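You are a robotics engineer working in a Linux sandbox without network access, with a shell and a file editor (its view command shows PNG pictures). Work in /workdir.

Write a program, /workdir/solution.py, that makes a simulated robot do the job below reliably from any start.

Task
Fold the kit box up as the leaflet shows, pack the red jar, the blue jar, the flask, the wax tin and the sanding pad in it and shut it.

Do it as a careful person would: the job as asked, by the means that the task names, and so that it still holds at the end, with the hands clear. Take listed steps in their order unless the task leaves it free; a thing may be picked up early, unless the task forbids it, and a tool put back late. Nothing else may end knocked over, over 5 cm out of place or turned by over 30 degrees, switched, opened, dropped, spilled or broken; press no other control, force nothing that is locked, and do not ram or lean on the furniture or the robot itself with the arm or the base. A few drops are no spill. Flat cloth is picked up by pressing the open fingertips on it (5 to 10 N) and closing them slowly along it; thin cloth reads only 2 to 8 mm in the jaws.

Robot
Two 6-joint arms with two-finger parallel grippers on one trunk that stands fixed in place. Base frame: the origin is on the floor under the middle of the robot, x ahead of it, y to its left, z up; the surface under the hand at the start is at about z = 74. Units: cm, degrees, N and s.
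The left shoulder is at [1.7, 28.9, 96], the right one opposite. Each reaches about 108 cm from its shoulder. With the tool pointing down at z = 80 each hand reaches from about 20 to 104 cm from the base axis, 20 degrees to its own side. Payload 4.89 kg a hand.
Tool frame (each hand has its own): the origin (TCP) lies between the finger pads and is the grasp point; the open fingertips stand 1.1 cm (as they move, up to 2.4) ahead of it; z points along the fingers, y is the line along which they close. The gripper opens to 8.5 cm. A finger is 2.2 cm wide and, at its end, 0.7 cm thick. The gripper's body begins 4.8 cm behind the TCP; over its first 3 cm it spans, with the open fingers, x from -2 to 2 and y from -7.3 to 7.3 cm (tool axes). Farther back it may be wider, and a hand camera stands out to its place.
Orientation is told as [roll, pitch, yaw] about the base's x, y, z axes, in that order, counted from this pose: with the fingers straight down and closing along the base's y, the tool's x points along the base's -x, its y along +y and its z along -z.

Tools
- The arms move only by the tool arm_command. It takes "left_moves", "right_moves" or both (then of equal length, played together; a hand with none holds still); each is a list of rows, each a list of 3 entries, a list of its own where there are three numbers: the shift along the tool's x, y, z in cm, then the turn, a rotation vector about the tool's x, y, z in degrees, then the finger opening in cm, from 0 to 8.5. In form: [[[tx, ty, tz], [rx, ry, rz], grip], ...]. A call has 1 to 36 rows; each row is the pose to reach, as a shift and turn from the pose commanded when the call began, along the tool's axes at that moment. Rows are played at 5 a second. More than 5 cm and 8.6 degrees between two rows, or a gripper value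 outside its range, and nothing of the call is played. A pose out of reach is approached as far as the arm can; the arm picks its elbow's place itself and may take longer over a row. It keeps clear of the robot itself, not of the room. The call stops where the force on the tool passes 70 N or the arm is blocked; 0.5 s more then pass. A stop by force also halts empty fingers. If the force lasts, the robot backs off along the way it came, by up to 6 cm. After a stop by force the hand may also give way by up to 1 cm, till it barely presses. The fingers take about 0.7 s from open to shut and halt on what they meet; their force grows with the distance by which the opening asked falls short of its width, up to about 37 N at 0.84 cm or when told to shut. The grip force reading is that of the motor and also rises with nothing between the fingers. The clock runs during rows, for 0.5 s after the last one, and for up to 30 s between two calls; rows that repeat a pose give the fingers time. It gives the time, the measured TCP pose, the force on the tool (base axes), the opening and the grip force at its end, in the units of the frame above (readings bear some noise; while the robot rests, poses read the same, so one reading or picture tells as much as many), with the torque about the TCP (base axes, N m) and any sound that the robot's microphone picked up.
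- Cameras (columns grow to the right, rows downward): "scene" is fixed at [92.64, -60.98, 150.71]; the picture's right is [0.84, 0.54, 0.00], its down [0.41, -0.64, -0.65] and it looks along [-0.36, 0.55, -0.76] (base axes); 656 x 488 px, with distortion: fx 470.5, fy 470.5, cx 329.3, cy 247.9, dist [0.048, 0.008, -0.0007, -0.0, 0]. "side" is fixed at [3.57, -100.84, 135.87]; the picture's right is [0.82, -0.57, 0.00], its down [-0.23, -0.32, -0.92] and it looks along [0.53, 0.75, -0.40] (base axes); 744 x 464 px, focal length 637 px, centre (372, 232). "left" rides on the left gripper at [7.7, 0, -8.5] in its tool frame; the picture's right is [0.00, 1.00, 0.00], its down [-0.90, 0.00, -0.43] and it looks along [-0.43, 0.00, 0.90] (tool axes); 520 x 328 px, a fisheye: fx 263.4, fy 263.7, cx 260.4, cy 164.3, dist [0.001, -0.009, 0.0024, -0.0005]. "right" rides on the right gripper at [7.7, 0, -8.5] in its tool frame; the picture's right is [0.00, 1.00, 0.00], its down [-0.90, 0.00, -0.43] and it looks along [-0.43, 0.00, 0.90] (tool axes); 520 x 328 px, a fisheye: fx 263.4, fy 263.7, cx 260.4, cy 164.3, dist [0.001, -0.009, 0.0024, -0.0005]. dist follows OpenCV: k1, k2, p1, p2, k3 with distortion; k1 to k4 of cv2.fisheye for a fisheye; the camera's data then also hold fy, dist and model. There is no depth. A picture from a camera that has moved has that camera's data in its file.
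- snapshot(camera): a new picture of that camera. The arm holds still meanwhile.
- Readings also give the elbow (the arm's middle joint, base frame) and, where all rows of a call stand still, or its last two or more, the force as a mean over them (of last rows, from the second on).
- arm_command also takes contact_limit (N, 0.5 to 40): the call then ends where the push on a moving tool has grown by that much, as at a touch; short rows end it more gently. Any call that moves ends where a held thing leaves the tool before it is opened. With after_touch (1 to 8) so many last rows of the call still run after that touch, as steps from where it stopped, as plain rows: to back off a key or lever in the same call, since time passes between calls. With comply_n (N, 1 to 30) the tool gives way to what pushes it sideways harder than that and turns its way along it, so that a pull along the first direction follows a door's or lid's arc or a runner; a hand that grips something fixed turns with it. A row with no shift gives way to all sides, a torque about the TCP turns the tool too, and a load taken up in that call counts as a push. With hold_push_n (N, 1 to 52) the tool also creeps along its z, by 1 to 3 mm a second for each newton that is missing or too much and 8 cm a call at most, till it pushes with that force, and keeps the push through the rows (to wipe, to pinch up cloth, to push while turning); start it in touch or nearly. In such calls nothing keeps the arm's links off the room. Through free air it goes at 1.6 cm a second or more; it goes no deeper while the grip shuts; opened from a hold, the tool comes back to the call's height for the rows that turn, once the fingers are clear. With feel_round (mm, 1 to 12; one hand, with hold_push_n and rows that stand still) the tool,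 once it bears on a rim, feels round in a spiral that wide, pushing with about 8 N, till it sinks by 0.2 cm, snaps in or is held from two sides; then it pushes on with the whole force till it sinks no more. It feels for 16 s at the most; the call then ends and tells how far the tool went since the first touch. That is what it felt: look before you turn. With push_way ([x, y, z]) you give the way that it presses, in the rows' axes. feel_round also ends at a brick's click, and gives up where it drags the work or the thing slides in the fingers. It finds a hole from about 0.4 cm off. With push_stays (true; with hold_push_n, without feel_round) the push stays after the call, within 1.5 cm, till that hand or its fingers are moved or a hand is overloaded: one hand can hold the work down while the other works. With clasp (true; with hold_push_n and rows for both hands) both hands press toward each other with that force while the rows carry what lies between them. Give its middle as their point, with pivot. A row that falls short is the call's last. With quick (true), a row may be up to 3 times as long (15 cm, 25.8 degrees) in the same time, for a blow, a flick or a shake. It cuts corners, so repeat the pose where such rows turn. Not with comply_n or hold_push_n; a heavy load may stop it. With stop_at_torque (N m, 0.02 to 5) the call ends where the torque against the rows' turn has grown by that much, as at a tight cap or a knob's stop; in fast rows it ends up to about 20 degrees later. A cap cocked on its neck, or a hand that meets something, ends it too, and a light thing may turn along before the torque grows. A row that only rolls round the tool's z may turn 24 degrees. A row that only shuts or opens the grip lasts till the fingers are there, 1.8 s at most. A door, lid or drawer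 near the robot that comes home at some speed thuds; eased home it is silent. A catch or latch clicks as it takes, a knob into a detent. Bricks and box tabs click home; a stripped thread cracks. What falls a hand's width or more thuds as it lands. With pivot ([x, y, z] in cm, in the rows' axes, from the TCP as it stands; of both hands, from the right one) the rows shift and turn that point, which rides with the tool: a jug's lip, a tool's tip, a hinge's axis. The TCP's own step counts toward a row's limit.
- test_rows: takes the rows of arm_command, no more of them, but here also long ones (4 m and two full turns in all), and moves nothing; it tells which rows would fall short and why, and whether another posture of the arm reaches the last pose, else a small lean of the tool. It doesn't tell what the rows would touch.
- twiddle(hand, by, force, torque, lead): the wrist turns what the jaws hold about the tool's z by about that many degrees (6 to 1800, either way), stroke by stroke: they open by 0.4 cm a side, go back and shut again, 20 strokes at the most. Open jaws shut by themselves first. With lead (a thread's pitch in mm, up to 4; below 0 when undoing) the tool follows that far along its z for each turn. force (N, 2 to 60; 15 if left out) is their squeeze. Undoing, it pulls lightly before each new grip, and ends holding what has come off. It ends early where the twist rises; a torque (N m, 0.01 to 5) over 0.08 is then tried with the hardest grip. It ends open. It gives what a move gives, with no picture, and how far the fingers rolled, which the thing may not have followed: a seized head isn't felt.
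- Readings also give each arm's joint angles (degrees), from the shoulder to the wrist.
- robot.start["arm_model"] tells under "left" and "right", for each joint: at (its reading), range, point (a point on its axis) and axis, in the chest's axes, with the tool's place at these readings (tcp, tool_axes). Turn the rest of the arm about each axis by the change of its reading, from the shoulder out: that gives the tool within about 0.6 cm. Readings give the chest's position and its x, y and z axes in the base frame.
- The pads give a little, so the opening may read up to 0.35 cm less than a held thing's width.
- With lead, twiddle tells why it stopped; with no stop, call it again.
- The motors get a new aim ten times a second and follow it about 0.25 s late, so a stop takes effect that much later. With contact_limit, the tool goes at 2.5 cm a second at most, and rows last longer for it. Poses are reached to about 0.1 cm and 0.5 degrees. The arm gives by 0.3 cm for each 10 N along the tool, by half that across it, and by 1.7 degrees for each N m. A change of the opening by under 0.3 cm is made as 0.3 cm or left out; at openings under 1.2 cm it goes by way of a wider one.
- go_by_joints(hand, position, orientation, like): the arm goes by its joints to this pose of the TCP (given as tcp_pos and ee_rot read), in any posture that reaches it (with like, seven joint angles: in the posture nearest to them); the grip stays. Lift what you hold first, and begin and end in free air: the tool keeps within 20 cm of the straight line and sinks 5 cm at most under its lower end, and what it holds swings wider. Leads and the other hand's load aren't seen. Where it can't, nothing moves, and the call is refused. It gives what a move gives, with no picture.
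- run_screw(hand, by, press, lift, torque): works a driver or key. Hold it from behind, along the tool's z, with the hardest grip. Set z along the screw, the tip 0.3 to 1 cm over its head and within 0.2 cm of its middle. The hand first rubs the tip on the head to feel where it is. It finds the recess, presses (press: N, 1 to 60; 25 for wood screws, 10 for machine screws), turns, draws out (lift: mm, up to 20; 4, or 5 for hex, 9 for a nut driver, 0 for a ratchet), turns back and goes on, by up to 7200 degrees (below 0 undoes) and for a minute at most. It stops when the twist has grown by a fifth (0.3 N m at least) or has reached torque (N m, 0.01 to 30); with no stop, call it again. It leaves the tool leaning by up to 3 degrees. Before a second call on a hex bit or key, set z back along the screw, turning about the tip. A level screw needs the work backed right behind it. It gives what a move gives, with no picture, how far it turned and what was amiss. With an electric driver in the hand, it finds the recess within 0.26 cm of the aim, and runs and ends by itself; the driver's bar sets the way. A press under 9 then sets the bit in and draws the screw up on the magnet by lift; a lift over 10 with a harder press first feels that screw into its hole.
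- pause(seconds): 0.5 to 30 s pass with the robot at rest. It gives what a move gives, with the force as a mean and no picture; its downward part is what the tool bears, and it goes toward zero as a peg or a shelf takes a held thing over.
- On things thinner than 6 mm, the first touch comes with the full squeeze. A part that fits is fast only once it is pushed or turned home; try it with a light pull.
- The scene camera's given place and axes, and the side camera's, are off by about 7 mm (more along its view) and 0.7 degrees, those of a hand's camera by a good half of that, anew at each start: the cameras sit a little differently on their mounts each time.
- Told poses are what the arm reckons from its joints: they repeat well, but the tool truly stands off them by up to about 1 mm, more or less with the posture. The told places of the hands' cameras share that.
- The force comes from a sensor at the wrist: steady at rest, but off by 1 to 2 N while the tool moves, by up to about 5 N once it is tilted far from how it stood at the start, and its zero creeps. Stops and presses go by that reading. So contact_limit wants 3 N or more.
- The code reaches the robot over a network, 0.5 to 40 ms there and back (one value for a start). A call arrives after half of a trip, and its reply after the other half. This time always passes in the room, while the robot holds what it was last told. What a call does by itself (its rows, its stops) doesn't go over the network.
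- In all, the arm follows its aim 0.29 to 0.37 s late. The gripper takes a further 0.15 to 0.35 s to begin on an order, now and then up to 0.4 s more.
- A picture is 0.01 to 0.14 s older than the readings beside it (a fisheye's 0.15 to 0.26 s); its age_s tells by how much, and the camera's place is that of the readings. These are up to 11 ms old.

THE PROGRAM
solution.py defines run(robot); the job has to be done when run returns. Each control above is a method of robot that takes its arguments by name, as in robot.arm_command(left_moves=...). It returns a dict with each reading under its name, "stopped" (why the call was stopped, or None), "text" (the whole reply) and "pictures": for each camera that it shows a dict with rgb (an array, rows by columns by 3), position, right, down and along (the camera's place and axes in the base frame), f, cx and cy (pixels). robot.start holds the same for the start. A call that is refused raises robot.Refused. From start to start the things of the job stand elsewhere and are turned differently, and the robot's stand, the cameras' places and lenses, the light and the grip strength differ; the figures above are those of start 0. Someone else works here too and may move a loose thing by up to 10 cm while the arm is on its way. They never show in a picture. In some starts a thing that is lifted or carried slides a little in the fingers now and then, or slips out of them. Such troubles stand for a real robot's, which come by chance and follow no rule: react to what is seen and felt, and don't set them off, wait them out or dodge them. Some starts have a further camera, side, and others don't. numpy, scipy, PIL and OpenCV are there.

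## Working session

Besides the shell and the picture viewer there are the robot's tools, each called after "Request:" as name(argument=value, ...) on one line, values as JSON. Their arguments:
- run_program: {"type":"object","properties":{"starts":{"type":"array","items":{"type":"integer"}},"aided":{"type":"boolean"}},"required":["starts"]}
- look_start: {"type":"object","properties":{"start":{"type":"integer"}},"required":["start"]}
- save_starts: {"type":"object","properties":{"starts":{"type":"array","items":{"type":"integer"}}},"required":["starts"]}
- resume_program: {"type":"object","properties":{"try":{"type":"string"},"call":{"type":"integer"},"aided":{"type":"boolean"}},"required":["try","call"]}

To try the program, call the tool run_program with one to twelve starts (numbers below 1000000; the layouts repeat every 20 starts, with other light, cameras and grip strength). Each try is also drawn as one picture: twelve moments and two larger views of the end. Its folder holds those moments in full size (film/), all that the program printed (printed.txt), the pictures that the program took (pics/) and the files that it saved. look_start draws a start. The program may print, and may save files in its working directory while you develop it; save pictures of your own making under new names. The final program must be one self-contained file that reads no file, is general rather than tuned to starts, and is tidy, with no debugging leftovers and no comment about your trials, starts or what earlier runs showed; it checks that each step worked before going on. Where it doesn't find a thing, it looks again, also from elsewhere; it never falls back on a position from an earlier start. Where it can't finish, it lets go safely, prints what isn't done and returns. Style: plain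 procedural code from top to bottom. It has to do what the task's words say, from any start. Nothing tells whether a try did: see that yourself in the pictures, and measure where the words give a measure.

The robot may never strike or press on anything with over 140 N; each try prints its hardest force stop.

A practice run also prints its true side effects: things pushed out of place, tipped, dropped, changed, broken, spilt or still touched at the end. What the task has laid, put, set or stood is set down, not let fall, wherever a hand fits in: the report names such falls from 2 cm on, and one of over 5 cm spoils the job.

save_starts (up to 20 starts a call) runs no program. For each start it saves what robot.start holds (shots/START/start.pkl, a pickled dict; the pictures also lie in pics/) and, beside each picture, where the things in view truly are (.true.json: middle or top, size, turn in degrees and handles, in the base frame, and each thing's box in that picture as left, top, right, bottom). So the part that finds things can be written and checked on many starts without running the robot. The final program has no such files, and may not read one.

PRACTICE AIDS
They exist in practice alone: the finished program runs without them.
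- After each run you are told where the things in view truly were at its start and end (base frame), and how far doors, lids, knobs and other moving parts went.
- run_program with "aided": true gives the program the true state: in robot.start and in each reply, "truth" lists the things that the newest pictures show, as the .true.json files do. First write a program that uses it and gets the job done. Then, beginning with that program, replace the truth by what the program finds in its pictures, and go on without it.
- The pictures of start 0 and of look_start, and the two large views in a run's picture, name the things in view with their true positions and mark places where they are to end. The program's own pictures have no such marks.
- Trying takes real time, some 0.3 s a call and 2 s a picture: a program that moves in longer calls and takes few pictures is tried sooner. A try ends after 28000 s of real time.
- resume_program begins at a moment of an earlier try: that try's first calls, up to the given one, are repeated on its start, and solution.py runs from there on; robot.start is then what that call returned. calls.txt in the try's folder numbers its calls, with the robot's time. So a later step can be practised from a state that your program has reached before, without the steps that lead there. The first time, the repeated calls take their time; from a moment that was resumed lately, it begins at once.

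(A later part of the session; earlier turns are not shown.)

View /tmp/a.png

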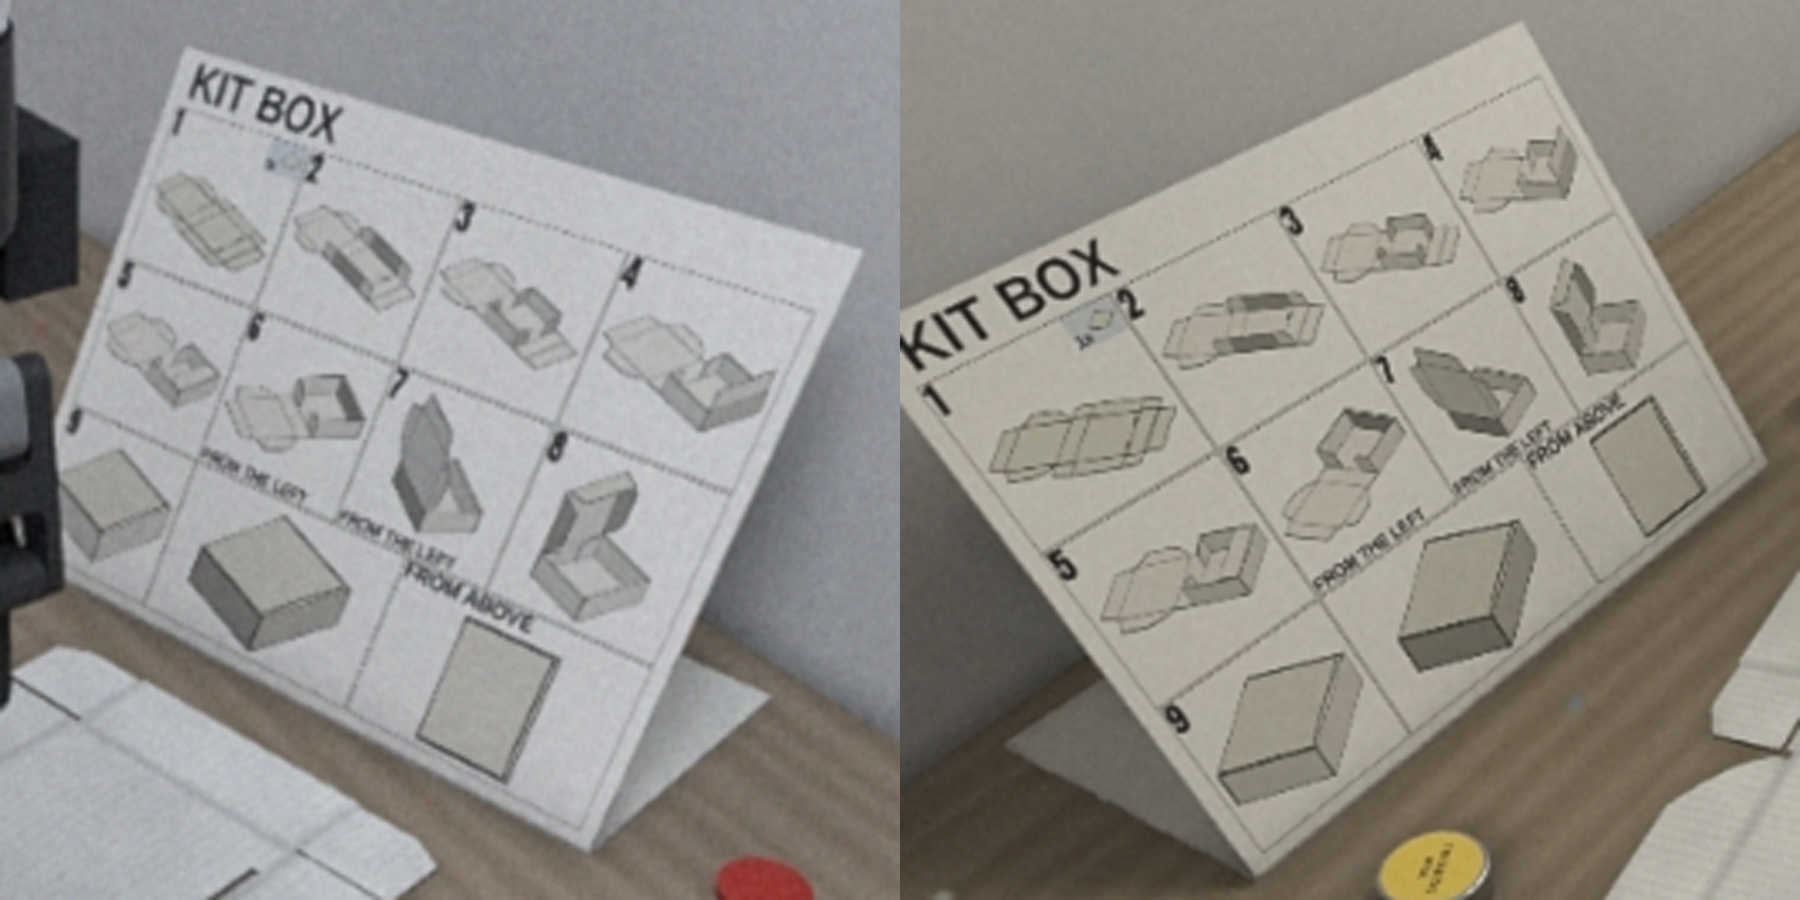

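```bash
cd /workdir; python3 -c "
import json,glob,pickle,numpy as np
P={}
for i in range(20):
    T={}
    for f in glob.glob(f'shots/{i}/pics/*.true.json'):
        for t in json.load(open(f))['things']: T[t['name']]=t
    c=np.array(T['kit box']['centre'])
    # yaw from far pivots
    a=np.radians(T['kit box']['yaw'])
    for n in ['kit box lid flap','kit box lid']:
        if n in T:
            v=np.array(T[n]['pivot'])-c; a=np.arctan2(v[1],v[0])-np.pi/2;break
    R=np.array([[np.cos(a),-np.sin(a),0],[np.sin(a),np.cos(a),0],[0,0,1]])
    for n,t in T.items():
        if 'pivot' in t:
            P.setdefault(n,[]).append(np.r_[R.T@(t['centre']-c),R.T@(t['pivot']-c),R.T@t['axis'],R.T@(t.get('handles',[c])[0]-c),t['shut_open']])
np.set_printoptions(precision=2,suppress=True,linewidth=200)
for n,v in sorted(P.items()): 
    m=np.mean(v,0);print(f'{n:26s}',len(v),'c',m[:3],'piv',m[3:6],'ax',m[6:9],'h',m[9:12],m[12:], np.std(v,0).max().round(2))
"

```

```text
kit box back wall          14 c [ 0.02 10.93  0.  ] piv [0.03 8.16 0.  ] ax [ 1. -0.  0.] h [0. 0. 0.] [90.  0.] 0.05
kit box front wall         15 c [ -0.01 -10.94   0.  ] piv [-0.   -8.17  0.  ] ax [-1.  0.  0.] h [0. 0. 0.] [90.  0.] 0.06
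kit box inner wall         18 c [ -0.01 -17.07   0.  ] piv [ -0.01 -14.35   0.  ] ax [-1.  0.  0.] h [  0.   -18.98   0.  ] [90.  0.] 0.07
kit box left back ear      11 c [-12.41  10.76   0.  ] piv [-12.48   7.82   0.  ] ax [ 1. -0.  0.] h [-11.3   13.03   0.  ] [90.  0.] 0.04
kit box left front ear     14 c [-12.41 -10.76   0.  ] piv [-12.48  -7.82   0.  ] ax [-1.  0.  0.] h [-11.33 -13.01   0.  ] [90.  0.] 0.06
kit box left lid wing      17 c [-11.33  21.66   0.  ] piv [-9.2  21.32  0.  ] ax [-0.  1.  0.] h [-13.11  22.98   0.  ] [90.  0.] 0.05
kit box left side          9 c [-12.42   0.02   0.  ] piv [-9.64  0.03  0.  ] ax [0. 1. 0.] h [0. 0. 0.] [90.  0.] 0.05
kit box lid                19 c [ 0.01 21.32  0.  ] piv [ 0.01 13.65  0.  ] ax [1. 0. 0.] h [0. 0. 0.] [90.  0.] 0.04
kit box lid flap           18 c [ 0.01 31.26  0.  ] piv [ 0.   28.96  0.  ] ax [ 1. -0.  0.] h [ 0.01 32.85  0.  ] [90.  0.] 0.05
kit box right back ear     5 c [12.42 10.74  0.  ] piv [12.5   7.78  0.  ] ax [ 1. -0.  0.] h [12.01 12.99  0.  ] [90.  0.] 0.08
kit box right front ear    6 c [ 12.39 -10.76   0.  ] piv [12.48 -7.85  0.  ] ax [-1. -0.  0.] h [ 11.97 -13.03   0.  ] [90.  0.] 0.06
kit box right lid wing     9 c [11.36 21.66  0.  ] piv [ 9.24 21.33  0.  ] ax [-0. -1.  0.] h [13.14 22.96  0.  ] [90.  0.] 0.07
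kit box right side         5 c [12.47 -0.01  0.  ] piv [ 9.65 -0.05  0.  ] ax [-0. -1.  0.] h [0. 0. 0.] [90.  0.] 0.05
kit box wall top           18 c [ -0.   -14.02   0.  ] piv [ -0.02 -13.68   0.  ] ax [-1.  0.  0.] h [0. 0. 0.] [90.  0.] 0.06
```

```bash
cd /workdir; pip list 2>/dev/null | head -40; mkdir -p dev; cat > dev/lib0.py <<'EOF'
import numpy as np, cv2, pickle
from scipy.spatial.transform import Rotation as Rot
np.set_printoptions(precision=2, suppress=True, linewidth=200)
DOWN = np.diag([-1.0, 1.0, -1.0])
S = {}
def rx(a): return Rot.from_euler('x', a, degrees=True).as_matrix()
def ry(a): return Rot.from_euler('y', a, degrees=True).as_matrix()
def rz(a): return Rot.from_euler('z', a, degrees=True).as_matrix()
def measured(h):
    r = S['last']
    return np.array(r[h+'_tcp_pos'], float), Rot.from_euler('xyz', r[h+'_ee_rot'], degrees=True).as_matrix() @ DOWN
def begin(robot):
    S['robot'] = robot; S['last'] = robot.start; S['n'] = 0
    for h in ('left', 'right'):
        S[h] = (*measured(h), float(np.clip(robot.start[h+'_finger_gap'], 0, 8.5)))
def interp(a, b, t):
    return (a[0]+(b[0]-a[0])*t, Rot.from_rotvec(Rot.from_matrix(b[1]@a[1].T).as_rotvec()*t).as_matrix()@a[1], a[2]+(b[2]-a[2])*t)
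def steps(a, b, cm, deg):
    return max(np.linalg.norm(b[0]-a[0])/cm, np.degrees(Rot.from_matrix(b[1]@a[1].T).magnitude())/deg)
def move(left=None, right=None, cm=4.0, deg=8.0, say=True, **kw):
    paths = {h: (w if isinstance(w, list) else [w]) for h, w in (('left', left), ('right', right)) if w is not None}
    n = max(len(w) for w in paths.values())
    cur = {h: S[h] for h in paths}; rows = {h: [] for h in paths}
    for i in range(n):
        nxt = {h: w[min(i, len(w)-1)] for h, w in paths.items()}
        k = max(1, int(np.ceil(max(steps(cur[h], nxt[h], cm, deg) for h in paths)-1e-6)))
        for h in paths: rows[h] += [interp(cur[h], nxt[h], (j+1)/k) for j in range(k)]
        cur = nxt
    n = len(next(iter(rows.values())))
    for s in range(0, n, 36):
        args = {}
        for h in paths:
            p, R, _ = S[h]
            args[h+'_moves'] = [[(R.T@(q[0]-p)).round(4).tolist(), np.degrees(Rot.from_matrix(R.T@q[1]).as_rotvec()).round(4).tolist(), round(float(q[2]), 3)] for q in rows[h][s:s+36]]
        r = S['last'] = S['robot'].arm_command(**args, **kw)
        for h in paths:
            S[h] = rows[h][s:s+36][-1]
            if r['stopped'] or 'hold_push_n' in kw or 'comply_n' in kw: S[h] = (*measured(h), S[h][2])
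        if r['stopped']: break
    if say:
        for h in paths: print(f"t{r['time']:.0f} {h[0]} p", np.array(r[h+'_tcp_pos']), 'err', measured(h)[0]-rows[h][-1][0], 'F', r[h+'_ft_force'], 'gap', r[h+'_finger_gap'], r['stopped'] or '')
    return r
def snap(cam, name=None):
    r = S['robot'].snapshot(camera=cam)
    S['shot'] = r
    pic = r['pictures'][cam]
    if name: pickle.dump((pic, r.get('truth')), open(name+'.pkl', 'wb'))
    return pic
EOF
cat > dev/e1.py <<'EOF'
def run(robot):
    begin(robot)
    print([k for k in robot.start])
    r=move(left=(np.array([60,25,105.]),DOWN,8.5), right=(np.array([70,-15,90.]),DOWN,8.5))
    print(r['text']); print(r.keys(), r['pictures'].keys())
    snap('right','a')
    print(S['shot']['text']); print(S['shot'].get('truth'))
    move(right=(np.array([62,-18,80.]),DOWN,8.5)); snap('right','b')
    move(right=(np.array([72,-20,80.]),DOWN,8.5)); snap('right','c')
    move(right=(np.array([70,-35,100.]),DOWN,0)); 
    move(left=(np.array([70,15,90.]),DOWN,8.5)); snap('left','d')
    move(left=(np.array([90,0,98.]),ry(-35)@DOWN,8.5)); snap('left','e')
    move(left=(np.array([70,15,100.]),DOWN,8.5))
    move(right=(np.array([70,-45,79.]),DOWN,0)); 
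    r=move(right=(np.array([70,-45,74.]),DOWN,0),contact_limit=4,cm=0.3); print(r['text'])
    r=robot.pause(seconds=0.5); print(r['text'])
    snap('right','f');snap('side','g')
    move(right=(np.array([70,-45,85.]),DOWN,8.5)); 
    move(right=(np.array([70,-45,78.]),DOWN,8.5)); 
    r=move(right=(np.array([70,-45,74.]),DOWN,8.5),contact_limit=4,cm=0.3); print(r['text'])
    move(right=(np.array([70,-45,85.]),DOWN,8.5)); 
EOF
cat dev/lib0.py dev/e1.py > solution.py
```

```text
(no output)
```

Request:
run_program(starts=[0], aided=true)

```text
start 0: the program ran to its end; ended at 25 s after 21 calls; force stops 0; side effects: none; picture: runs/002_start0/film.png
truly, at the start (base frame, cm): kit box middle [74.8, -7.3, 74.1], turned 0.0 degrees; red jar middle [58.6, -27.5, 75.5], turned 41.0 degrees; kit box inside top [74.8, -7.2, 74.3], turned 0.0 degrees; blue jar middle [61.5, -35.6, 75.5], turned -115.0 degrees; flask middle [74.2, -38.3, 75.1], turned 174.0 degrees; wax tin middle [57.0, 29.4, 75.0], turned -39.0 degrees; sanding pad middle [81.4, 30.4, 75.1], turned 173.0 degrees; kit box left lid wing middle [63.5, 14.4, 74.1], turned to 0.0 degrees (shut 90.0, open 0.0); kit box left back ear middle [62.4, 3.4, 74.1], turned to 0.0 degrees (shut 90.0, open 0.0); kit box lid middle [74.8, 14.0, 74.1], turned to 0.0 degrees (shut 90.0, open 0.0); kit box left side middle [62.3, -7.3, 74.1], turned to 0.0 degrees (shut 90.0, open 0.0); kit box inner wall middle [74.7, -24.4, 74.1], turned to -0.0 degrees (shut 90.0, open 0.0); kit box back wall middle [74.8, 3.6, 74.1], turned to -0.0 degrees (shut 90.0, open 0.0); kit box wall top middle [74.7, -21.4, 74.1], turned to -0.0 degrees (shut 90.0, open 0.0); kit box lid flap middle [74.9,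 23.9, 74.1], turned to 0.0 degrees (shut 90.0, open 0.0); kit box left front ear middle [62.3, -18.1, 74.1], turned to -0.0 degrees (shut 90.0, open 0.0)
truly, at the end (base frame, cm): kit box middle [74.8, -7.3, 74.1], turned 0.0 degrees; red jar middle [58.6, -27.5, 75.5], turned 41.0 degrees; kit box inside top [74.8, -7.2, 74.3], turned 0.0 degrees; blue jar middle [61.5, -35.6, 75.5], turned -115.0 degrees; flask middle [74.2, -38.3, 75.1], turned 174.0 degrees; wax tin middle [57.0, 29.4, 75.0], turned -39.0 degrees; sanding pad middle [81.4, 30.4, 75.1], turned 173.0 degrees; kit box inner wall middle [74.7, -24.4, 74.1], turned to -0.0 degrees (shut 90.0, open 0.0); scrap tray middle [76.5, -68.0, 75.6], turned -90.0 degrees; kit box lid middle [74.8, 14.0, 74.1], turned to 0.0 degrees (shut 90.0, open 0.0); kit box wall top middle [74.7, -21.4, 74.1], turned to -0.0 degrees (shut 90.0, open 0.0); kit box left lid wing middle [63.5, 14.4, 74.1], turned to 0.0 degrees (shut 90.0, open 0.0); kit box lid flap middle [74.9, 23.9, 74.1], turned to 0.0 degrees (shut 90.0, open 0.0); kit box back wall middle [74.8, 3.6, 74.1], turned to -0.0 degrees (shut 90.0, open 0.0); kit box front wall middle [74.7, -18.3, 74.1], turned to -0.0 degrees (shut 90.0, open 0.0); kit box left back ear middle [62.4, 3.4, 74.1], turned to 0.0 degrees (shut 90.0, open 0.0)
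truly, parts that move: kit box left lid wing turns from 90 (shut) to 0 (open) degrees: 0 at the start, 0 to 0 on the way, 0 at the end; kit box left back ear turns from 90 (shut) to 0 (open) degrees: 0 at the start, 0 to 0 on the way, 0 at the end; kit box lid turns from 90 (shut) to 0 (open) degrees: 0 at the start, 0 to 0 on the way, 0 at the end; kit box left side turns from 90 (shut) to 0 (open) degrees: 0 at the start, 0 to 0 on the way, 0 at the end; kit box inner wall turns from 90 (shut) to 0 (open) degrees: -0 at the start, -0 to -0 on the way, -0 at the end; kit box back wall turns from 90 (shut) to 0 (open) degrees: -0 at the start, -0 to -0 on the way, -0 at the end; kit box wall top turns from 90 (shut) to 0 (open) degrees: -0 at the start, -0 to -0 on the way, -0 at the end; kit box lid flap turns from 90 (shut) to 0 (open) degrees: 0 at the start, 0 to 0 on the way, 0 at the end
6, 90.1, -14.8]
right_elbow: [31.49, -48.0, 129.51]
right joints allow a turn about the tool's z of: [190.0, -160.0]
chest position: [0.01, 0.01, 96.0]
chest axes: [[1.0, 0.0, 0.0], [0.0, 1.0, 0.0], [0.0, 0.0, 1.0]]
stopped in row 11 (right hand): the force on the tool changed by as much as was asked; the commanded pose now lies on the row's line, as far along as the tool got
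time: 18.4
left_tcp_pos: [69.98, 14.95, 99.99]
left_ee_rot: [0.0, -0.1, -0.1]
left_ft_force: [0.0, 0.0, 0.0]
left_mean force: [0.03, 0.01, 0.02]
left_moment: [0.0, 0.0, 0.0]
left_finger_gap: 8.51
left_finger_force: 0.1
left_joint angles: [11.8, 28.1, 0.0, 75.6, 103.8, 90.0, 11.7]
left_elbow: [25.52, 37.2, 133.5]
right_tcp_pos: [69.96, -45.01, 76.39]
right_ee_rot: [-0.1, -0.1, 0.0]
right_ft_force: [-0.7, 0.0, 0.1]
right_mean force: [-0.75, -0.07, 0.44]
right_moment: [0.01, -0.09, 0.0]
right_finger_gap: 0.0
right_finger_force: 28.5
right_joint angles: [-14.7, 37.9, 0.0, 99.6, 137.7, 90.1, -14.8]
right_elbow: [31.39, -48.0, 129.5]
chest position: [0.01, 0.01, 96.0]
chest axes: [[1.0, 0.0, 0.0], [0.0, 1.0, 0.0], [0.0, 0.0, 1.0]]
t20 r p [ 70.01 -44.97  85.02] err [0.01 0.03 0.02] F [-0.1, -0.1, -0.2] gap 8.51 
t21 r p [ 70.01 -44.95  78.05] err [0.01 0.05 0.05] F [-0.7, -0.6, 0.8] gap 8.51 
t24 r p [ 70.04 -45.04  75.11] err [ 0.04 -0.04  1.11] F [0.1, -1.2, 1.4] gap 8.51 stopped in row 12 (right hand): the force on the tool changed by as much as was asked; the commanded pose now lies on the row's line, as far along as the tool got
time: 23.6
left_tcp_pos: [69.97, 14.95, 99.99]
left_ee_rot: [0.0, -0.1, -0.1]
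left_ft_force: [0.2, 0.2, 0.1]
left_moment: [-0.06, 0.03, 0.02]
left_finger_gap: 8.51
left_finger_force: 0.0
left_joint angles: [11.8, 28.1, 0.0, 75.6, 103.8, 90.0, 11.7]
left_elbow: [25.52, 37.2, 133.5]
right_tcp_pos: [70.04, -45.04, 75.11]
right_ee_rot: [0.0, 0.2, 0.0]
right_ft_force: [0.1, -1.2, 1.4]
right_moment: [0.2, 0.01, 0.0]
right_finger_gap: 8.51
right_finger_force: 0.1
right_joint angles: [-14.7, 39.4, 0.0, 99.4, 138.6, 90.1, -14.7]
right_elbow: [32.28, -48.21, 128.8]
right joints allow a turn about the tool's z of: [190.0, -160.0]
chest position: [0.01, 0.01, 96.0]
chest axes: [[1.0, 0.0, 0.0], [0.0, 1.0, 0.0], [0.0, 0.0, 1.0]]
stopped in row 12 (right hand): the force on the tool changed by as much as was asked; the commanded pose now lies on the row's line, as far along as the tool got
t25 r p [ 69.97 -44.94  84.96] err [-0.03  0.06 -0.04] F [-0.4, -0.5, -0.2] gap 8.51
```

```bash
cd /workdir; ls -R runs/002_start0 | head -50; cat runs/002_start0/calls.txt | cut -c1-200; grep -v -E "^(left|right|chest)_? ?" runs/002_start0/printed.txt | cut -c1-400 | head -40; python3 -c "import mujoco" ; python3 -c "import matplotlib"; python3 -c "import numba"; which gcc g++ cc; python3 --version
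```

```text
runs/002_start0:
a.pkl
b.pkl
c.pkl
calls.txt
d.pkl
e.pkl
f.pkl
film
film.png
g.pkl
pics
printed.txt
solution.py

runs/002_start0/film:
00_0s.png
01_0s.png
02_7s.png
03_7s.png
04_13s.png
05_13s.png
06_18s.png
07_18s.png
08_24s.png
09_24s.png
10_25s.png
11_25s.png

runs/002_start0/pics:
000_left.json
000_left.png
000_right.json
000_right.png
000_scene.json
000_scene.png
000_side.json
000_side.png
002_right.json
002_right.png
004_right.json
004_right.png
006_right.json
006_right.png
010_left.json
010_left.png
012_left.json
012_left.png
019_right.json
019_right.png
1 2.1 s arm_command
2 2.1 s snapshot
3 3.5 s arm_command
4 3.5 s snapshot
5 4.7 s arm_command
6 4.7 s snapshot
7 6.8 s arm_command
8 8.6 s arm_command
9 8.6 s snapshot
10 10.8 s arm_command
11 10.8 s snapshot
12 12.8 s arm_command
13 14.6 s arm_command
14 17.3 s arm_command
15 18.4 s pause
16 18.4 s snapshot
17 18.4 s snapshot
18 19.6 s arm_command
19 20.6 s arm_command
20 23.6 s arm_command
21 25.1 s arm_command
['stopped', 'text', 'time', 'left_tcp_pos', 'left_ee_rot', 'left_ft_force', 'left_moment', 'left_finger_gap', 'left_finger_force', 'left_joint angles', 'left_elbow', 'right_tcp_pos', 'right_ee_rot', 'right_ft_force', 'right_moment', 'right_finger_gap', 'right_finger_force', 'right_joint angles', 'right_elbow', 'chest position', 'chest axes', 'truth', 'pictures', 'arm_model']
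t2 l p [ 59.96  25.01 104.99] err [-0.04  0.01 -0.01] F [-0.1, -0.2, 0.1] gap 8.51 
t2 r p [ 70.01 -14.93  89.97] err [ 0.01  0.07 -0.03] F [0.3, -0.7, 0.8] gap 8.51 
time: 2.1
dict_keys(['stopped', 'text', 'time', 'left_tcp_pos', 'left_ee_rot', 'left_ft_force', 'left_moment', 'left_finger_gap', 'left_finger_force', 'left_joint angles', 'left_elbow', 'right_tcp_pos', 'right_ee_rot', 'right_ft_force', 'right_moment', 'right_finger_gap', 'right_finger_force', 'right_joint angles', 'right_elbow', "left joints allow a turn about the tool's z of", "right joints allow a turn a
taken
[{'name': 'kit box', 'centre': [74.8, -7.3, 74.1], 'size': [19.3, 16.3, 0.3], 'yaw': 0.0, 'tilt': 0, 'foot_top_z': [74.0, 74.3]}, {'name': 'red jar', 'centre': [58.6, -27.5, 75.5], 'size': [4.4, 4.4, 3.0], 'yaw': 41.0, 'tilt': 0, 'foot_top_z': [74.0, 77.0]}, {'name': 'kit box inside', 'top': [74.8, -7.2, 74.3], 'size': [16.6, 12.6], 'yaw': 0.0}, {'name': 'blue jar', 'centre': [61.5, -35.6, 75.5], 
t4 r p [ 62.   -18.    79.99] err [ 0.    0.   -0.01] F [0.0, -0.6, 0.5] gap 8.51 
t5 r p [ 71.99 -19.97  80.  ] err [-0.01  0.03  0.  ] F [-0.6, -0.7, -0.5] gap 8.51 
t7 r p [ 69.93 -35.06  99.98] err [-0.07 -0.06 -0.02] F [-0.8, 0.1, 0.6] gap 0.0 
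t9 l p [70.03 14.98 89.98] err [ 0.03 -0.02 -0.02] F [-0.3, 0.2, 0.6] gap 8.51 
t11 l p [90.01 -0.03 97.93] err [ 0.01 -0.03 -0.07] F [-0.8, 0.8, -0.5] gap 8.51 
t13 l p [69.97 14.94 99.99] err [-0.03 -0.06 -0.01] F [0.3, 0.0, 0.0] gap 8.51 
t15 r p [ 69.96 -45.01  78.95] err [-0.04 -0.01 -0.05] F [-0.1, -0.9, 0.9] gap 0.0 
t17 r p [ 69.96 -45.01  76.39] err [-0.04 -0.01  2.39] F [-0.8, 0.3, 1.3] gap 0.0 stopped in row 11 (right hand): the force on the tool changed by as much as was asked; the commanded pose now lies on the row's line, as far along as the tool got
time: 17.3
stopped in row 11 (right hand): the force on the tool changed by as much as was asked; the commanded pose now lies on the row's line, as far along as the tool got
time: 18.4
t20 r p [ 70.01 -44.97  85.02] err [0.01 0.03 0.02] F [-0.1, -0.1, -0.2] gap 8.51 
t21 r p [ 70.01 -44.95  78.05] err [0.01 0.05 0.05] F [-0.7, -0.6, 0.8] gap 8.51 
t24 r p [ 70.04 -45.04  75.11] err [ 0.04 -0.04  1.11] F [0.1, -1.2, 1.4] gap 8.51 stopped in row 12 (right hand): the force on the tool changed by as much as was asked; the commanded pose now lies on the row's line, as far along as the tool got
time: 23.6
stopped in row 12 (right hand): the force on the tool changed by as much as was asked; the commanded pose now lies on the row's line, as far along as the tool got
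t25 r p [ 69.97 -44.94  84.96] err [-0.03  0.06 -0.04] F [-0.4, -0.5, -0.2] gap 8.51 
Python 3.13.15Traceback (most recent call last):
  File "<string>", line 1, in <module>
    import matplotlib
ModuleNotFoundError: No module named 'matplotlib'
Traceback (most recent call last):
  File "<string>", line 1, in <module>
    import numba
ModuleNotFoundError: No module named 'numba'
which: no gcc in (/usr/local/sbin:/usr/local/bin:/usr/sbin:/usr/bin:/sbin:/bin)
which: no g++ in (/usr/local/sbin:/usr/local/bin:/usr/sbin:/usr/bin:/sbin:/bin)
which: no cc in (/usr/local/sbin:/usr/local/bin:/usr/sbin:/usr/bin:/sbin:/bin)
```

View /tmp/a.png

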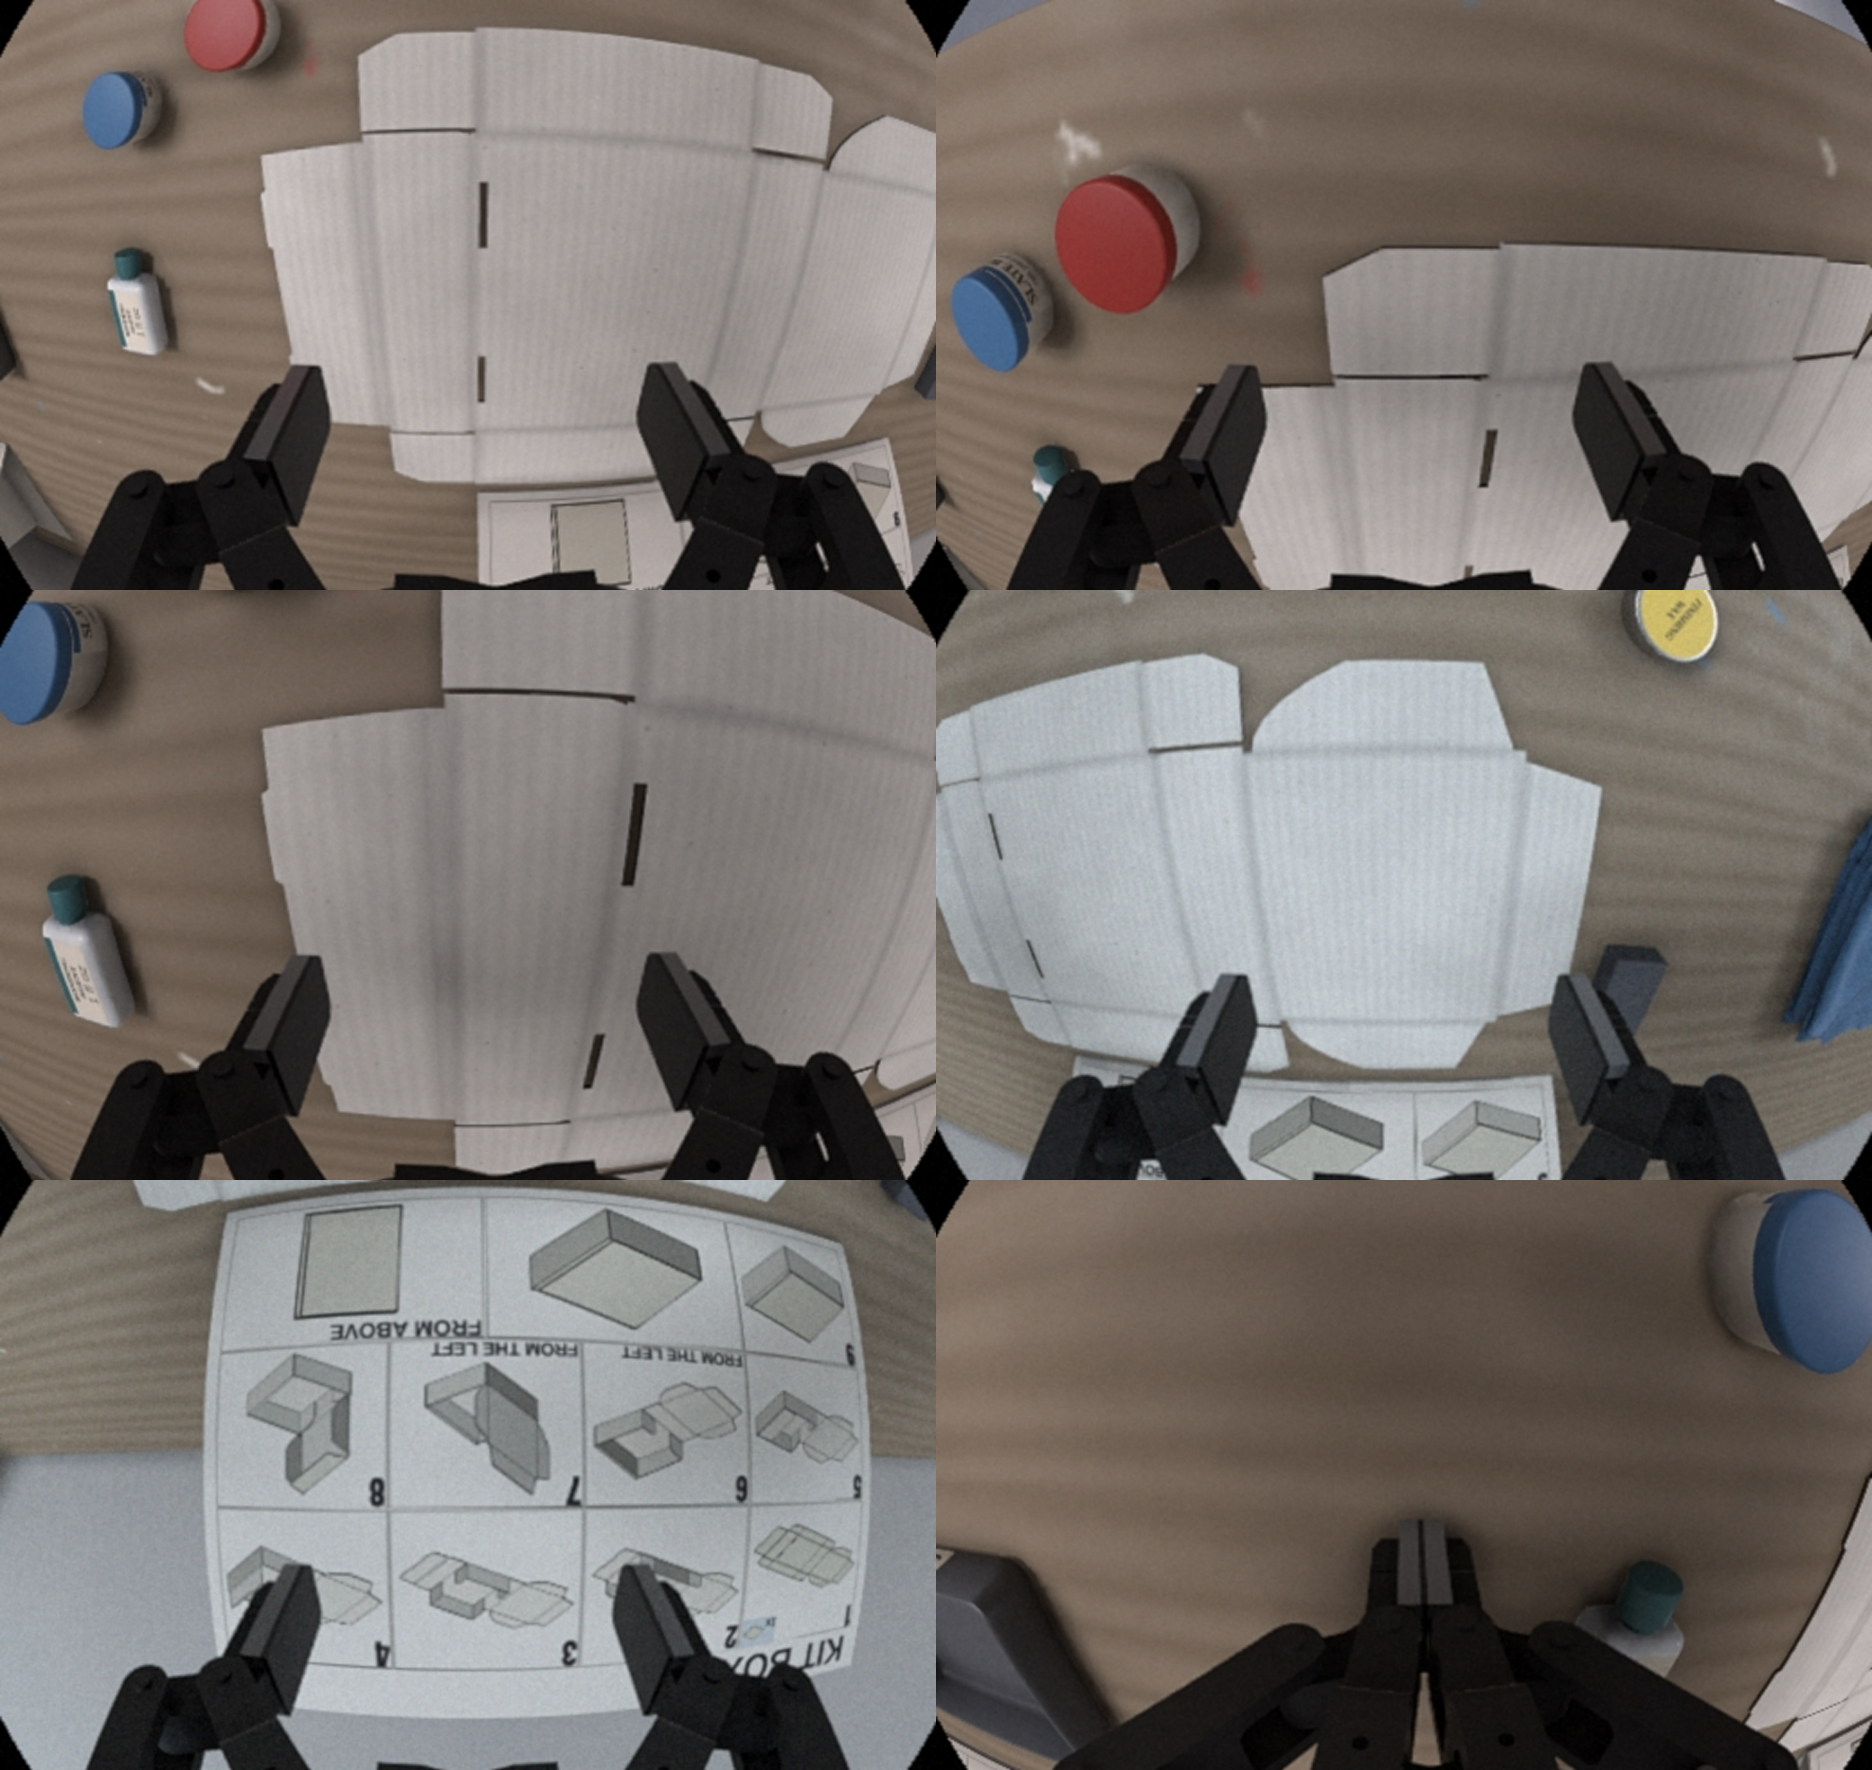

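```bash
cd /workdir; cat >> dev/lib0.py <<'EOF'
def things(r=None):
    r = r or S['last']
    return {t['name'].replace('kit box ', ''): t for t in r.get('truth', [])}
def state(tag='', r=None):
    T = things(r)
    b = T.get('kit box')
    print(' ', tag, 'box', b and (b['centre'], b['yaw'], b['tilt']), ' '.join(f"{n.replace('left ','L').replace('right ','R').replace(' ','')}={t['now']:.0f}" for n, t in T.items() if 'now' in t))
def tipz(g): return float(np.interp(g, [0, 2, 4, 6, 8.5], [2.4, 2.35, 2.18, 1.85, 1.1]))
def tip(p, R, g=0.0):
    return (np.array(p, float)-R[:, 2]*tipz(g), R, g)
EOF
cat > dev/e2.py <<'EOF'
def run(robot):
    begin(robot)
    c=np.array([74.8,-7.3,74.0])
    B=lambda x,y,z: c+np.array([x,y,z])
    RL=rz(90)@DOWN
    move(left=tip(B(5,10,10),rx(20)@DOWN), right=tip(B(-17,-3,10),DOWN))
    move(left=tip(B(5,6,1),rx(-20)@DOWN), right=tip(B(-17,-3,1),DOWN))
    move(left=tip(B(5,6,0.5),rx(-20)@DOWN))
    r=move(left=[S['left']]*5,hold_push_n=20,push_stays=True); print(r['text'][-300:])
    move(right=tip(B(-17,-3,-1),DOWN),contact_limit=3,cm=0.25)
    z=measured('right')[0][2]-2.4-74
    print('z',z)
    move(right=tip(B(-17,-3,z+0.08),DOWN))
    move(right=tip(B(-15.5,-3,z+0.08),DOWN),contact_limit=4,cm=0.15)
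    x=measured('right')[0][0]-c[0]
    print('x',x); state()
    rad=-9.65-x-1.1
    for a in (5,10,20,30,45,60,75,90):
        rr=rad-0.1-min(a,40)*0.02
        t=np.radians(a)
        move(right=tip(B(-9.65-1.1-rr*np.cos(t),-3,z+0.08+rr*np.sin(t)),DOWN),cm=0.3); state(a)
    snap('side');
    move(right=tip(B(-17,-3,7),DOWN)); state('back')
    robot.pause(seconds=5); snap('scene'); state('after',S['shot'])
    for xx in (-9.5,-8.5,-7.5,-6.5):
        move(right=tip(B(-17,-3,2),DOWN));
        move(right=[tip(B(-12,-3,4),DOWN),tip(B(xx,-3,4),DOWN)],cm=1); state(xx)
        move(right=tip(B(-17,-3,4),DOWN),cm=1); state('back')
        S['last']=robot.pause(seconds=5); state('5s')
    snap('side')
    S['last']=robot.pause(seconds=30); state('30s')
    snap('side'); state('after',S['shot'])
EOF
cat dev/lib0.py dev/e2.py > solution.py
```

```text
(no output)
```

Request:
run_program(starts=[0], aided=true)

```text
start 0: the program ran to its end; ended at 108 s after 38 calls; force stops 0; side effects: kitbox is still touched; picture: runs/003_start0/film.png
truly, at the start (base frame, cm): kit box middle [74.8, -7.3, 74.1], turned 0.0 degrees; red jar middle [58.6, -27.5, 75.5], turned 41.0 degrees; kit box inside top [74.8, -7.2, 74.3], turned 0.0 degrees; blue jar middle [61.5, -35.6, 75.5], turned -115.0 degrees; flask middle [74.2, -38.3, 75.1], turned 174.0 degrees; wax tin middle [57.0, 29.4, 75.0], turned -39.0 degrees; sanding pad middle [81.4, 30.4, 75.1], turned 173.0 degrees; kit box left lid wing middle [63.5, 14.4, 74.1], turned to 0.0 degrees (shut 90.0, open 0.0); kit box left back ear middle [62.4, 3.4, 74.1], turned to 0.0 degrees (shut 90.0, open 0.0); kit box lid middle [74.8, 14.0, 74.1], turned to 0.0 degrees (shut 90.0, open 0.0); kit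 box left side middle [62.3, -7.3, 74.1], turned to 0.0 degrees (shut 90.0, open 0.0); kit box inner wall middle [74.7, -24.4, 74.1], turned to -0.0 degrees (shut 90.0, open 0.0); kit box back wall middle [74.8, 3.6, 74.1], turned to -0.0 degrees (shut 90.0, open 0.0); kit box wall top middle [74.7, -21.4, 74.1], turned to -0.0 degrees (shut 90.0, open 0.0); kit box lid flap middle [74.9, 23.9, 74.1], turned to 0.0 degrees (shut 90.0, open 0.0); kit box left front ear middle [62.3, -18.1, 74.1], turned to -0.0 degrees (shut 90.0, open 0.0)
truly, at the end (base frame, cm): kit box middle [74.9, -7.7, 74.1], turned 0.0 degrees; red jar middle [58.6, -27.5, 75.5], turned 41.0 degrees; kit box inside top [74.9, -7.6, 74.3], turned 0.0 degrees; blue jar middle [61.5, -35.6, 75.5], turned -115.0 degrees; flask middle [74.2, -38.3, 75.1], turned 174.0 degrees; wax tin middle [57.0, 29.4, 75.0], turned -39.0 degrees; sanding pad middle [81.4, 30.4, 75.1], turned 173.0 degrees; kit box back wall middle [75.0, 3.2, 74.1], turned to 0.0 degrees (shut 90.0, open 0.0); kit box left side middle [62.5, -7.7, 74.2], turned to 0.2 degrees (shut 90.0, open 0.0); kit box right back ear middle [87.4, 3.0, 74.2], turned to 0.0 degrees (shut 90.0, open 0.0); kit box right side middle [87.4, -7.8, 74.2], turned to 0.0 degrees (shut 90.0, open 0.0); kit box left front ear middle [62.5, -18.4, 74.2], turned to -0.0 degrees (shut 90.0, open 0.0); kit box left back ear middle [62.6, 3.1, 74.2], turned to 0.0 degrees (shut 90.0, open 0.0); kit box lid middle [75.0, 13.6, 74.2], turned to -0.0 degrees (shut 90.0, open 0.0); kit box right lid wing middle [86.3, 13.9, 74.2], turned to 0.0 degrees (shut 90.0, open 0.0); kit box front wall middle [74.9, -18.7, 74.2], turned to -0.0 degrees (shut 90.0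, open 0.0)
truly, parts that move: kit box left lid wing turns from 90 (shut) to 0 (open) degrees: 0 at the start, 0 to 0 on the way, 0 at the end; kit box left back ear turns from 90 (shut) to 0 (open) degrees: 0 at the start, 0 to 0 on the way, 0 at the end; kit box lid turns from 90 (shut) to 0 (open) degrees: 0 at the start, 0 to 0 on the way, -0 at the end; kit box left side turns from 90 (shut) to 0 (open) degrees: 0 at the start, 0 to 0.2 on the way, 0.2 at the end; kit box inner wall turns from 90 (shut) to 0 (open) degrees: -0 at the start, -0 to -0 on the way, -0 at the end; kit box back wall turns from 90 (shut) to 0 (open) degrees: -0 at the start, -0 to -0 on the way, 0 at the end; kit box wall top turns from 90 (shut) to 0 (open) degrees: -0 at the start, -0 to -0 on the way, 0 at the end; kit box lid flap turns from 90 (shut) to 0 (open) degrees: 0 at the start, 0 to 0 on the way, 0 at the end
.01 -0.11] F [0.2, -0.4, 0.2] gap 0.0 
  back box ([74.9, -7.7, 74.1], 0.0, 0) backwall=0 Lside=0 Rbackear=0 Rside=0 Lfrontear=0 Lbackear=0 lid=-0 Rlidwing=0 frontwall=-0
  5s box ([74.9, -7.7, 74.1], 0.0, 0) backwall=0 Lside=0 Rbackear=0 Rside=0 Lfrontear=0 Lbackear=0 lid=-0 Rlidwing=0 frontwall=-0
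t42 r p [ 57.91 -10.23  78.36] err [ 0.11  0.07 -0.04] F [0.0, -0.9, 0.4] gap 0.0 
t45 r p [ 66.37 -10.29  80.37] err [ 0.07  0.01 -0.03] F [-0.6, -0.5, 0.4] gap 0.0 
  -8.5 box ([74.9, -7.7, 74.1], 0.0, 0) backwall=0 Lside=0 Rbackear=0 Rside=0 Lfrontear=0 frontwall=-0 Lbackear=0 lid=-0 walltop=0
t47 r p [ 57.88 -10.29  80.28] err [ 0.08  0.01 -0.12] F [0.3, -0.3, 0.1] gap 0.0 
  back box ([74.9, -7.7, 74.1], 0.0, 0) backwall=0 Lside=0 Rbackear=0 Rside=0 Lfrontear=0 Lbackear=0 lid=-0 Rlidwing=0 frontwall=-0
  5s box ([74.9, -7.7, 74.1], 0.0, 0) backwall=0 Lside=0 Rbackear=0 Rside=0 Lfrontear=0 Lbackear=0 lid=-0 Rlidwing=0 frontwall=-0
t53 r p [ 57.89 -10.27  78.32] err [ 0.09  0.03 -0.08] F [0.5, -0.2, 0.6] gap 0.0 
t56 r p [ 67.36 -10.27  80.34] err [ 0.06  0.03 -0.06] F [-0.4, -0.6, 0.7] gap 0.0 
  -7.5 box ([74.9, -7.7, 74.1], 0.0, 0) backwall=0 Lside=0 Rbackear=0 Rside=0 Lfrontear=0 frontwall=-0 walltop=0 Lbackear=0 lid=-0
t59 r p [ 57.87 -10.25  80.33] err [ 0.07  0.05 -0.07] F [0.0, -0.4, 0.1] gap 0.0 
  back box ([74.9, -7.7, 74.1], 0.0, 0) backwall=0 Lside=0 Rbackear=0 Rside=0 Lfrontear=-0 Lbackear=0 lid=-0 Rlidwing=0 frontwall=-0
  5s box ([74.9, -7.7, 74.1], 0.0, 0) backwall=0 Lside=0 Rbackear=0 Rside=0 Lfrontear=-0 Lbackear=0 lid=-0 Rlidwing=0 frontwall=-0
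t65 r p [ 57.92 -10.25  78.31] err [ 0.12  0.05 -0.09] F [-0.8, -0.6, -0.4] gap 0.0 
t68 r p [ 68.39 -10.26  80.4 ] err [0.09 0.04 0.  ] F [0.0, -0.6, -0.3] gap 0.0 
  -6.5 box ([74.9, -7.7, 74.1], 0.0, 0) backwall=0 Rbackear=0 Lside=0 Rside=0 Lfrontear=-0 frontwall=-0 walltop=0 lid=-0 Lbackear=0
t72 r p [ 57.82 -10.31  80.33] err [ 0.02 -0.01 -0.07] F [0.4, 0.2, -0.2] gap 0.0 
  back box ([74.9, -7.7, 74.1], 0.0, 0) backwall=0 Lside=0 Rbackear=0 Rside=0 Lfrontear=-0 Lbackear=0 lid=-0 Rlidwing=0 frontwall=-0
  5s box ([74.9, -7.7, 74.1], 0.0, 0) backwall=0 Lside=0 Rbackear=0 Rside=0 Lfrontear=-0 Lbackear=0 lid=-0 Rlidwing=0 frontwall=-0
  30s box ([74.9, -7.7, 74.1], 0.0, 0) backwall=0 Lside=0 Rbackear=0 Rside=0 Lfrontear=-0 Lbackear=0 lid=-0 Rlidwing=0 frontwall=-0
  after box ([74.9, -7.7, 74.1], 0.0, 0) backwall=0 Lside=0 Rbackear=0 Rside=0 Lfrontear=-0 Lbackear=0 lid=-0 Rlidwing=0 frontwall=-0
```

```bash
cd /workdir; head -32 runs/003_start0/printed.txt | cut -c1-220
```

```text
t2 l p [79.76  1.85 86.26] err [-0.04 -0.03  0.  ] F [-0.3, 0.9, 0.9] gap 0.0 
t2 r p [ 57.75 -10.26  86.35] err [-0.05  0.04 -0.05] F [-0.5, -1.1, 0.8] gap 0.0 
t4 l p [79.82 -0.51 77.26] err [ 0.02 -0.03  0.  ] F [-0.3, -0.4, -0.1] gap 0.0 
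t4 r p [ 57.75 -10.29  77.39] err [-0.05  0.01 -0.01] F [0.1, 0.0, 0.2] gap 0.0 
t5 l p [79.85 -0.51 76.7 ] err [ 0.05 -0.03 -0.06] F [-0.4, -0.5, 0.2] gap 0.0 
t6 l p [79.91 -0.66 76.58] err [ 0.11 -0.18 -0.18] F [-4.2, 5.8, 18.0] gap 0.0 
ight_finger_force: 30.0
right_joint angles: [18.8, 33.8, 0.0, 105.4, 139.0, 90.1, 18.9]
right_elbow: [28.2, -33.69, 131.3]
left joints allow a turn about the tool's z of: [190.0, -150.0]
chest position: [-0.04, 0.02, 96.0]
chest axes: [[1.0, 0.0, 0.0006], [0.0, 1.0, -0.0001], [-0.0006, 0.0001, 1.0]]
t8 r p [ 57.7  -10.28  76.4 ] err [-0.1   0.02  1.  ] F [0.0, -0.3, 0.1] gap 0.0 stopped in row 6 (right hand): the force on the tool changed by as much as was asked; the commanded pose now lies on the row's line, as far
z 0.0
t9 r p [ 57.83 -10.3   76.47] err [ 0.03  0.   -0.01] F [-0.2, -0.3, 1.1] gap 0.0 
t11 r p [ 58.6  -10.34  76.5 ] err [-0.7  -0.04  0.02] F [-0.8, -0.1, 0.1] gap 0.0 stopped in row 8 (right hand): the force on the tool changed by as much as was asked; the commanded pose now lies on the row's line, as f
x -16.199999999999996
   box ([74.9, -7.6, 74.1], 0.0, 0) Lside=0 backwall=0 Rbackear=0 Lfrontear=0 Rside=0 Lbackear=0 lid=-0 Rlidwing=0 frontwall=0
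t12 r p [ 58.84 -10.27  76.93] err [ 0.02  0.03 -0.01] F [-0.6, -0.7, -1.0] gap 0.0 
  5 box ([74.9, -7.6, 74.1], 0.0, 0) Lside=0 backwall=0 Rbackear=0 Lfrontear=0 Rside=0 Lbackear=0 lid=-0 Rlidwing=0 frontwall=-0
t14 r p [ 59.01 -10.32  77.35] err [ 0.03 -0.02 -0.02] F [-0.9, 0.0, 0.0] gap 0.0 
  10 box ([74.9, -7.6, 74.1], 0.0, 0) Lside=0 backwall=0 Rbackear=0 Lfrontear=0 Rside=0 Lbackear=0 lid=-0 Rlidwing=0 frontwall=-0
t16 r p [ 59.47 -10.38  78.2 ] err [ 0.07 -0.08  0.03] F [-0.3, -0.3, 0.0] gap 0.0 
  20 box ([74.9, -7.6, 74.1], 0.0, 0) Lside=0 backwall=0 Rbackear=0 Lfrontear=0 Rside=0 Lbackear=0 lid=-0 Rlidwing=0 frontwall=-0
t17 r p [ 60.02 -10.33  78.78] err [ 0.08 -0.03 -0.08] F [-0.6, -0.4, 0.0] gap 0.0 
  30 box ([74.9, -7.6, 74.1], 0.0, 0) Lside=0 backwall=0 Rbackear=0 Lfrontear=0 Rside=0 Lbackear=0 lid=-0 Rlidwing=0 frontwall=-0
t18 r p [ 60.89 -10.34  79.69] err [ 0.06 -0.04 -0.01] F [0.0, -0.8, 0.2] gap 0.0 
  45 box ([74.9, -7.6, 74.1], 0.0, 0) Lside=0 backwall=0 Rbackear=0 Lfrontear=0 Rside=0 Lbackear=0 lid=-0 Rlidwing=0 frontwall=-0
t20 r p [ 61.84 -10.39  80.46] err [ 0.07 -0.09  0.04] F [-0.7, -0.3, 0.0] gap 0.0 
  60 box ([74.9, -7.6, 74.1], 0.0, 0) backwall=0 Lside=0 Rbackear=0 Lfrontear=0 Rside=0 Lbackear=0 lid=-0 Rlidwing=0 frontwall=-0
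t21 r p [ 62.94 -10.34  80.86] err [ 0.07 -0.04 -0.01] F [-0.7, 0.1, 0.1] gap 0.0 
  75 box ([74.9, -7.6, 74.1], 0.0, 0) backwall=0 Lside=0 Rbackear=0 Rside=0 Lfrontear=0 Lbackear=0 lid=-0 frontwall=-0 Rlidwing=0
```

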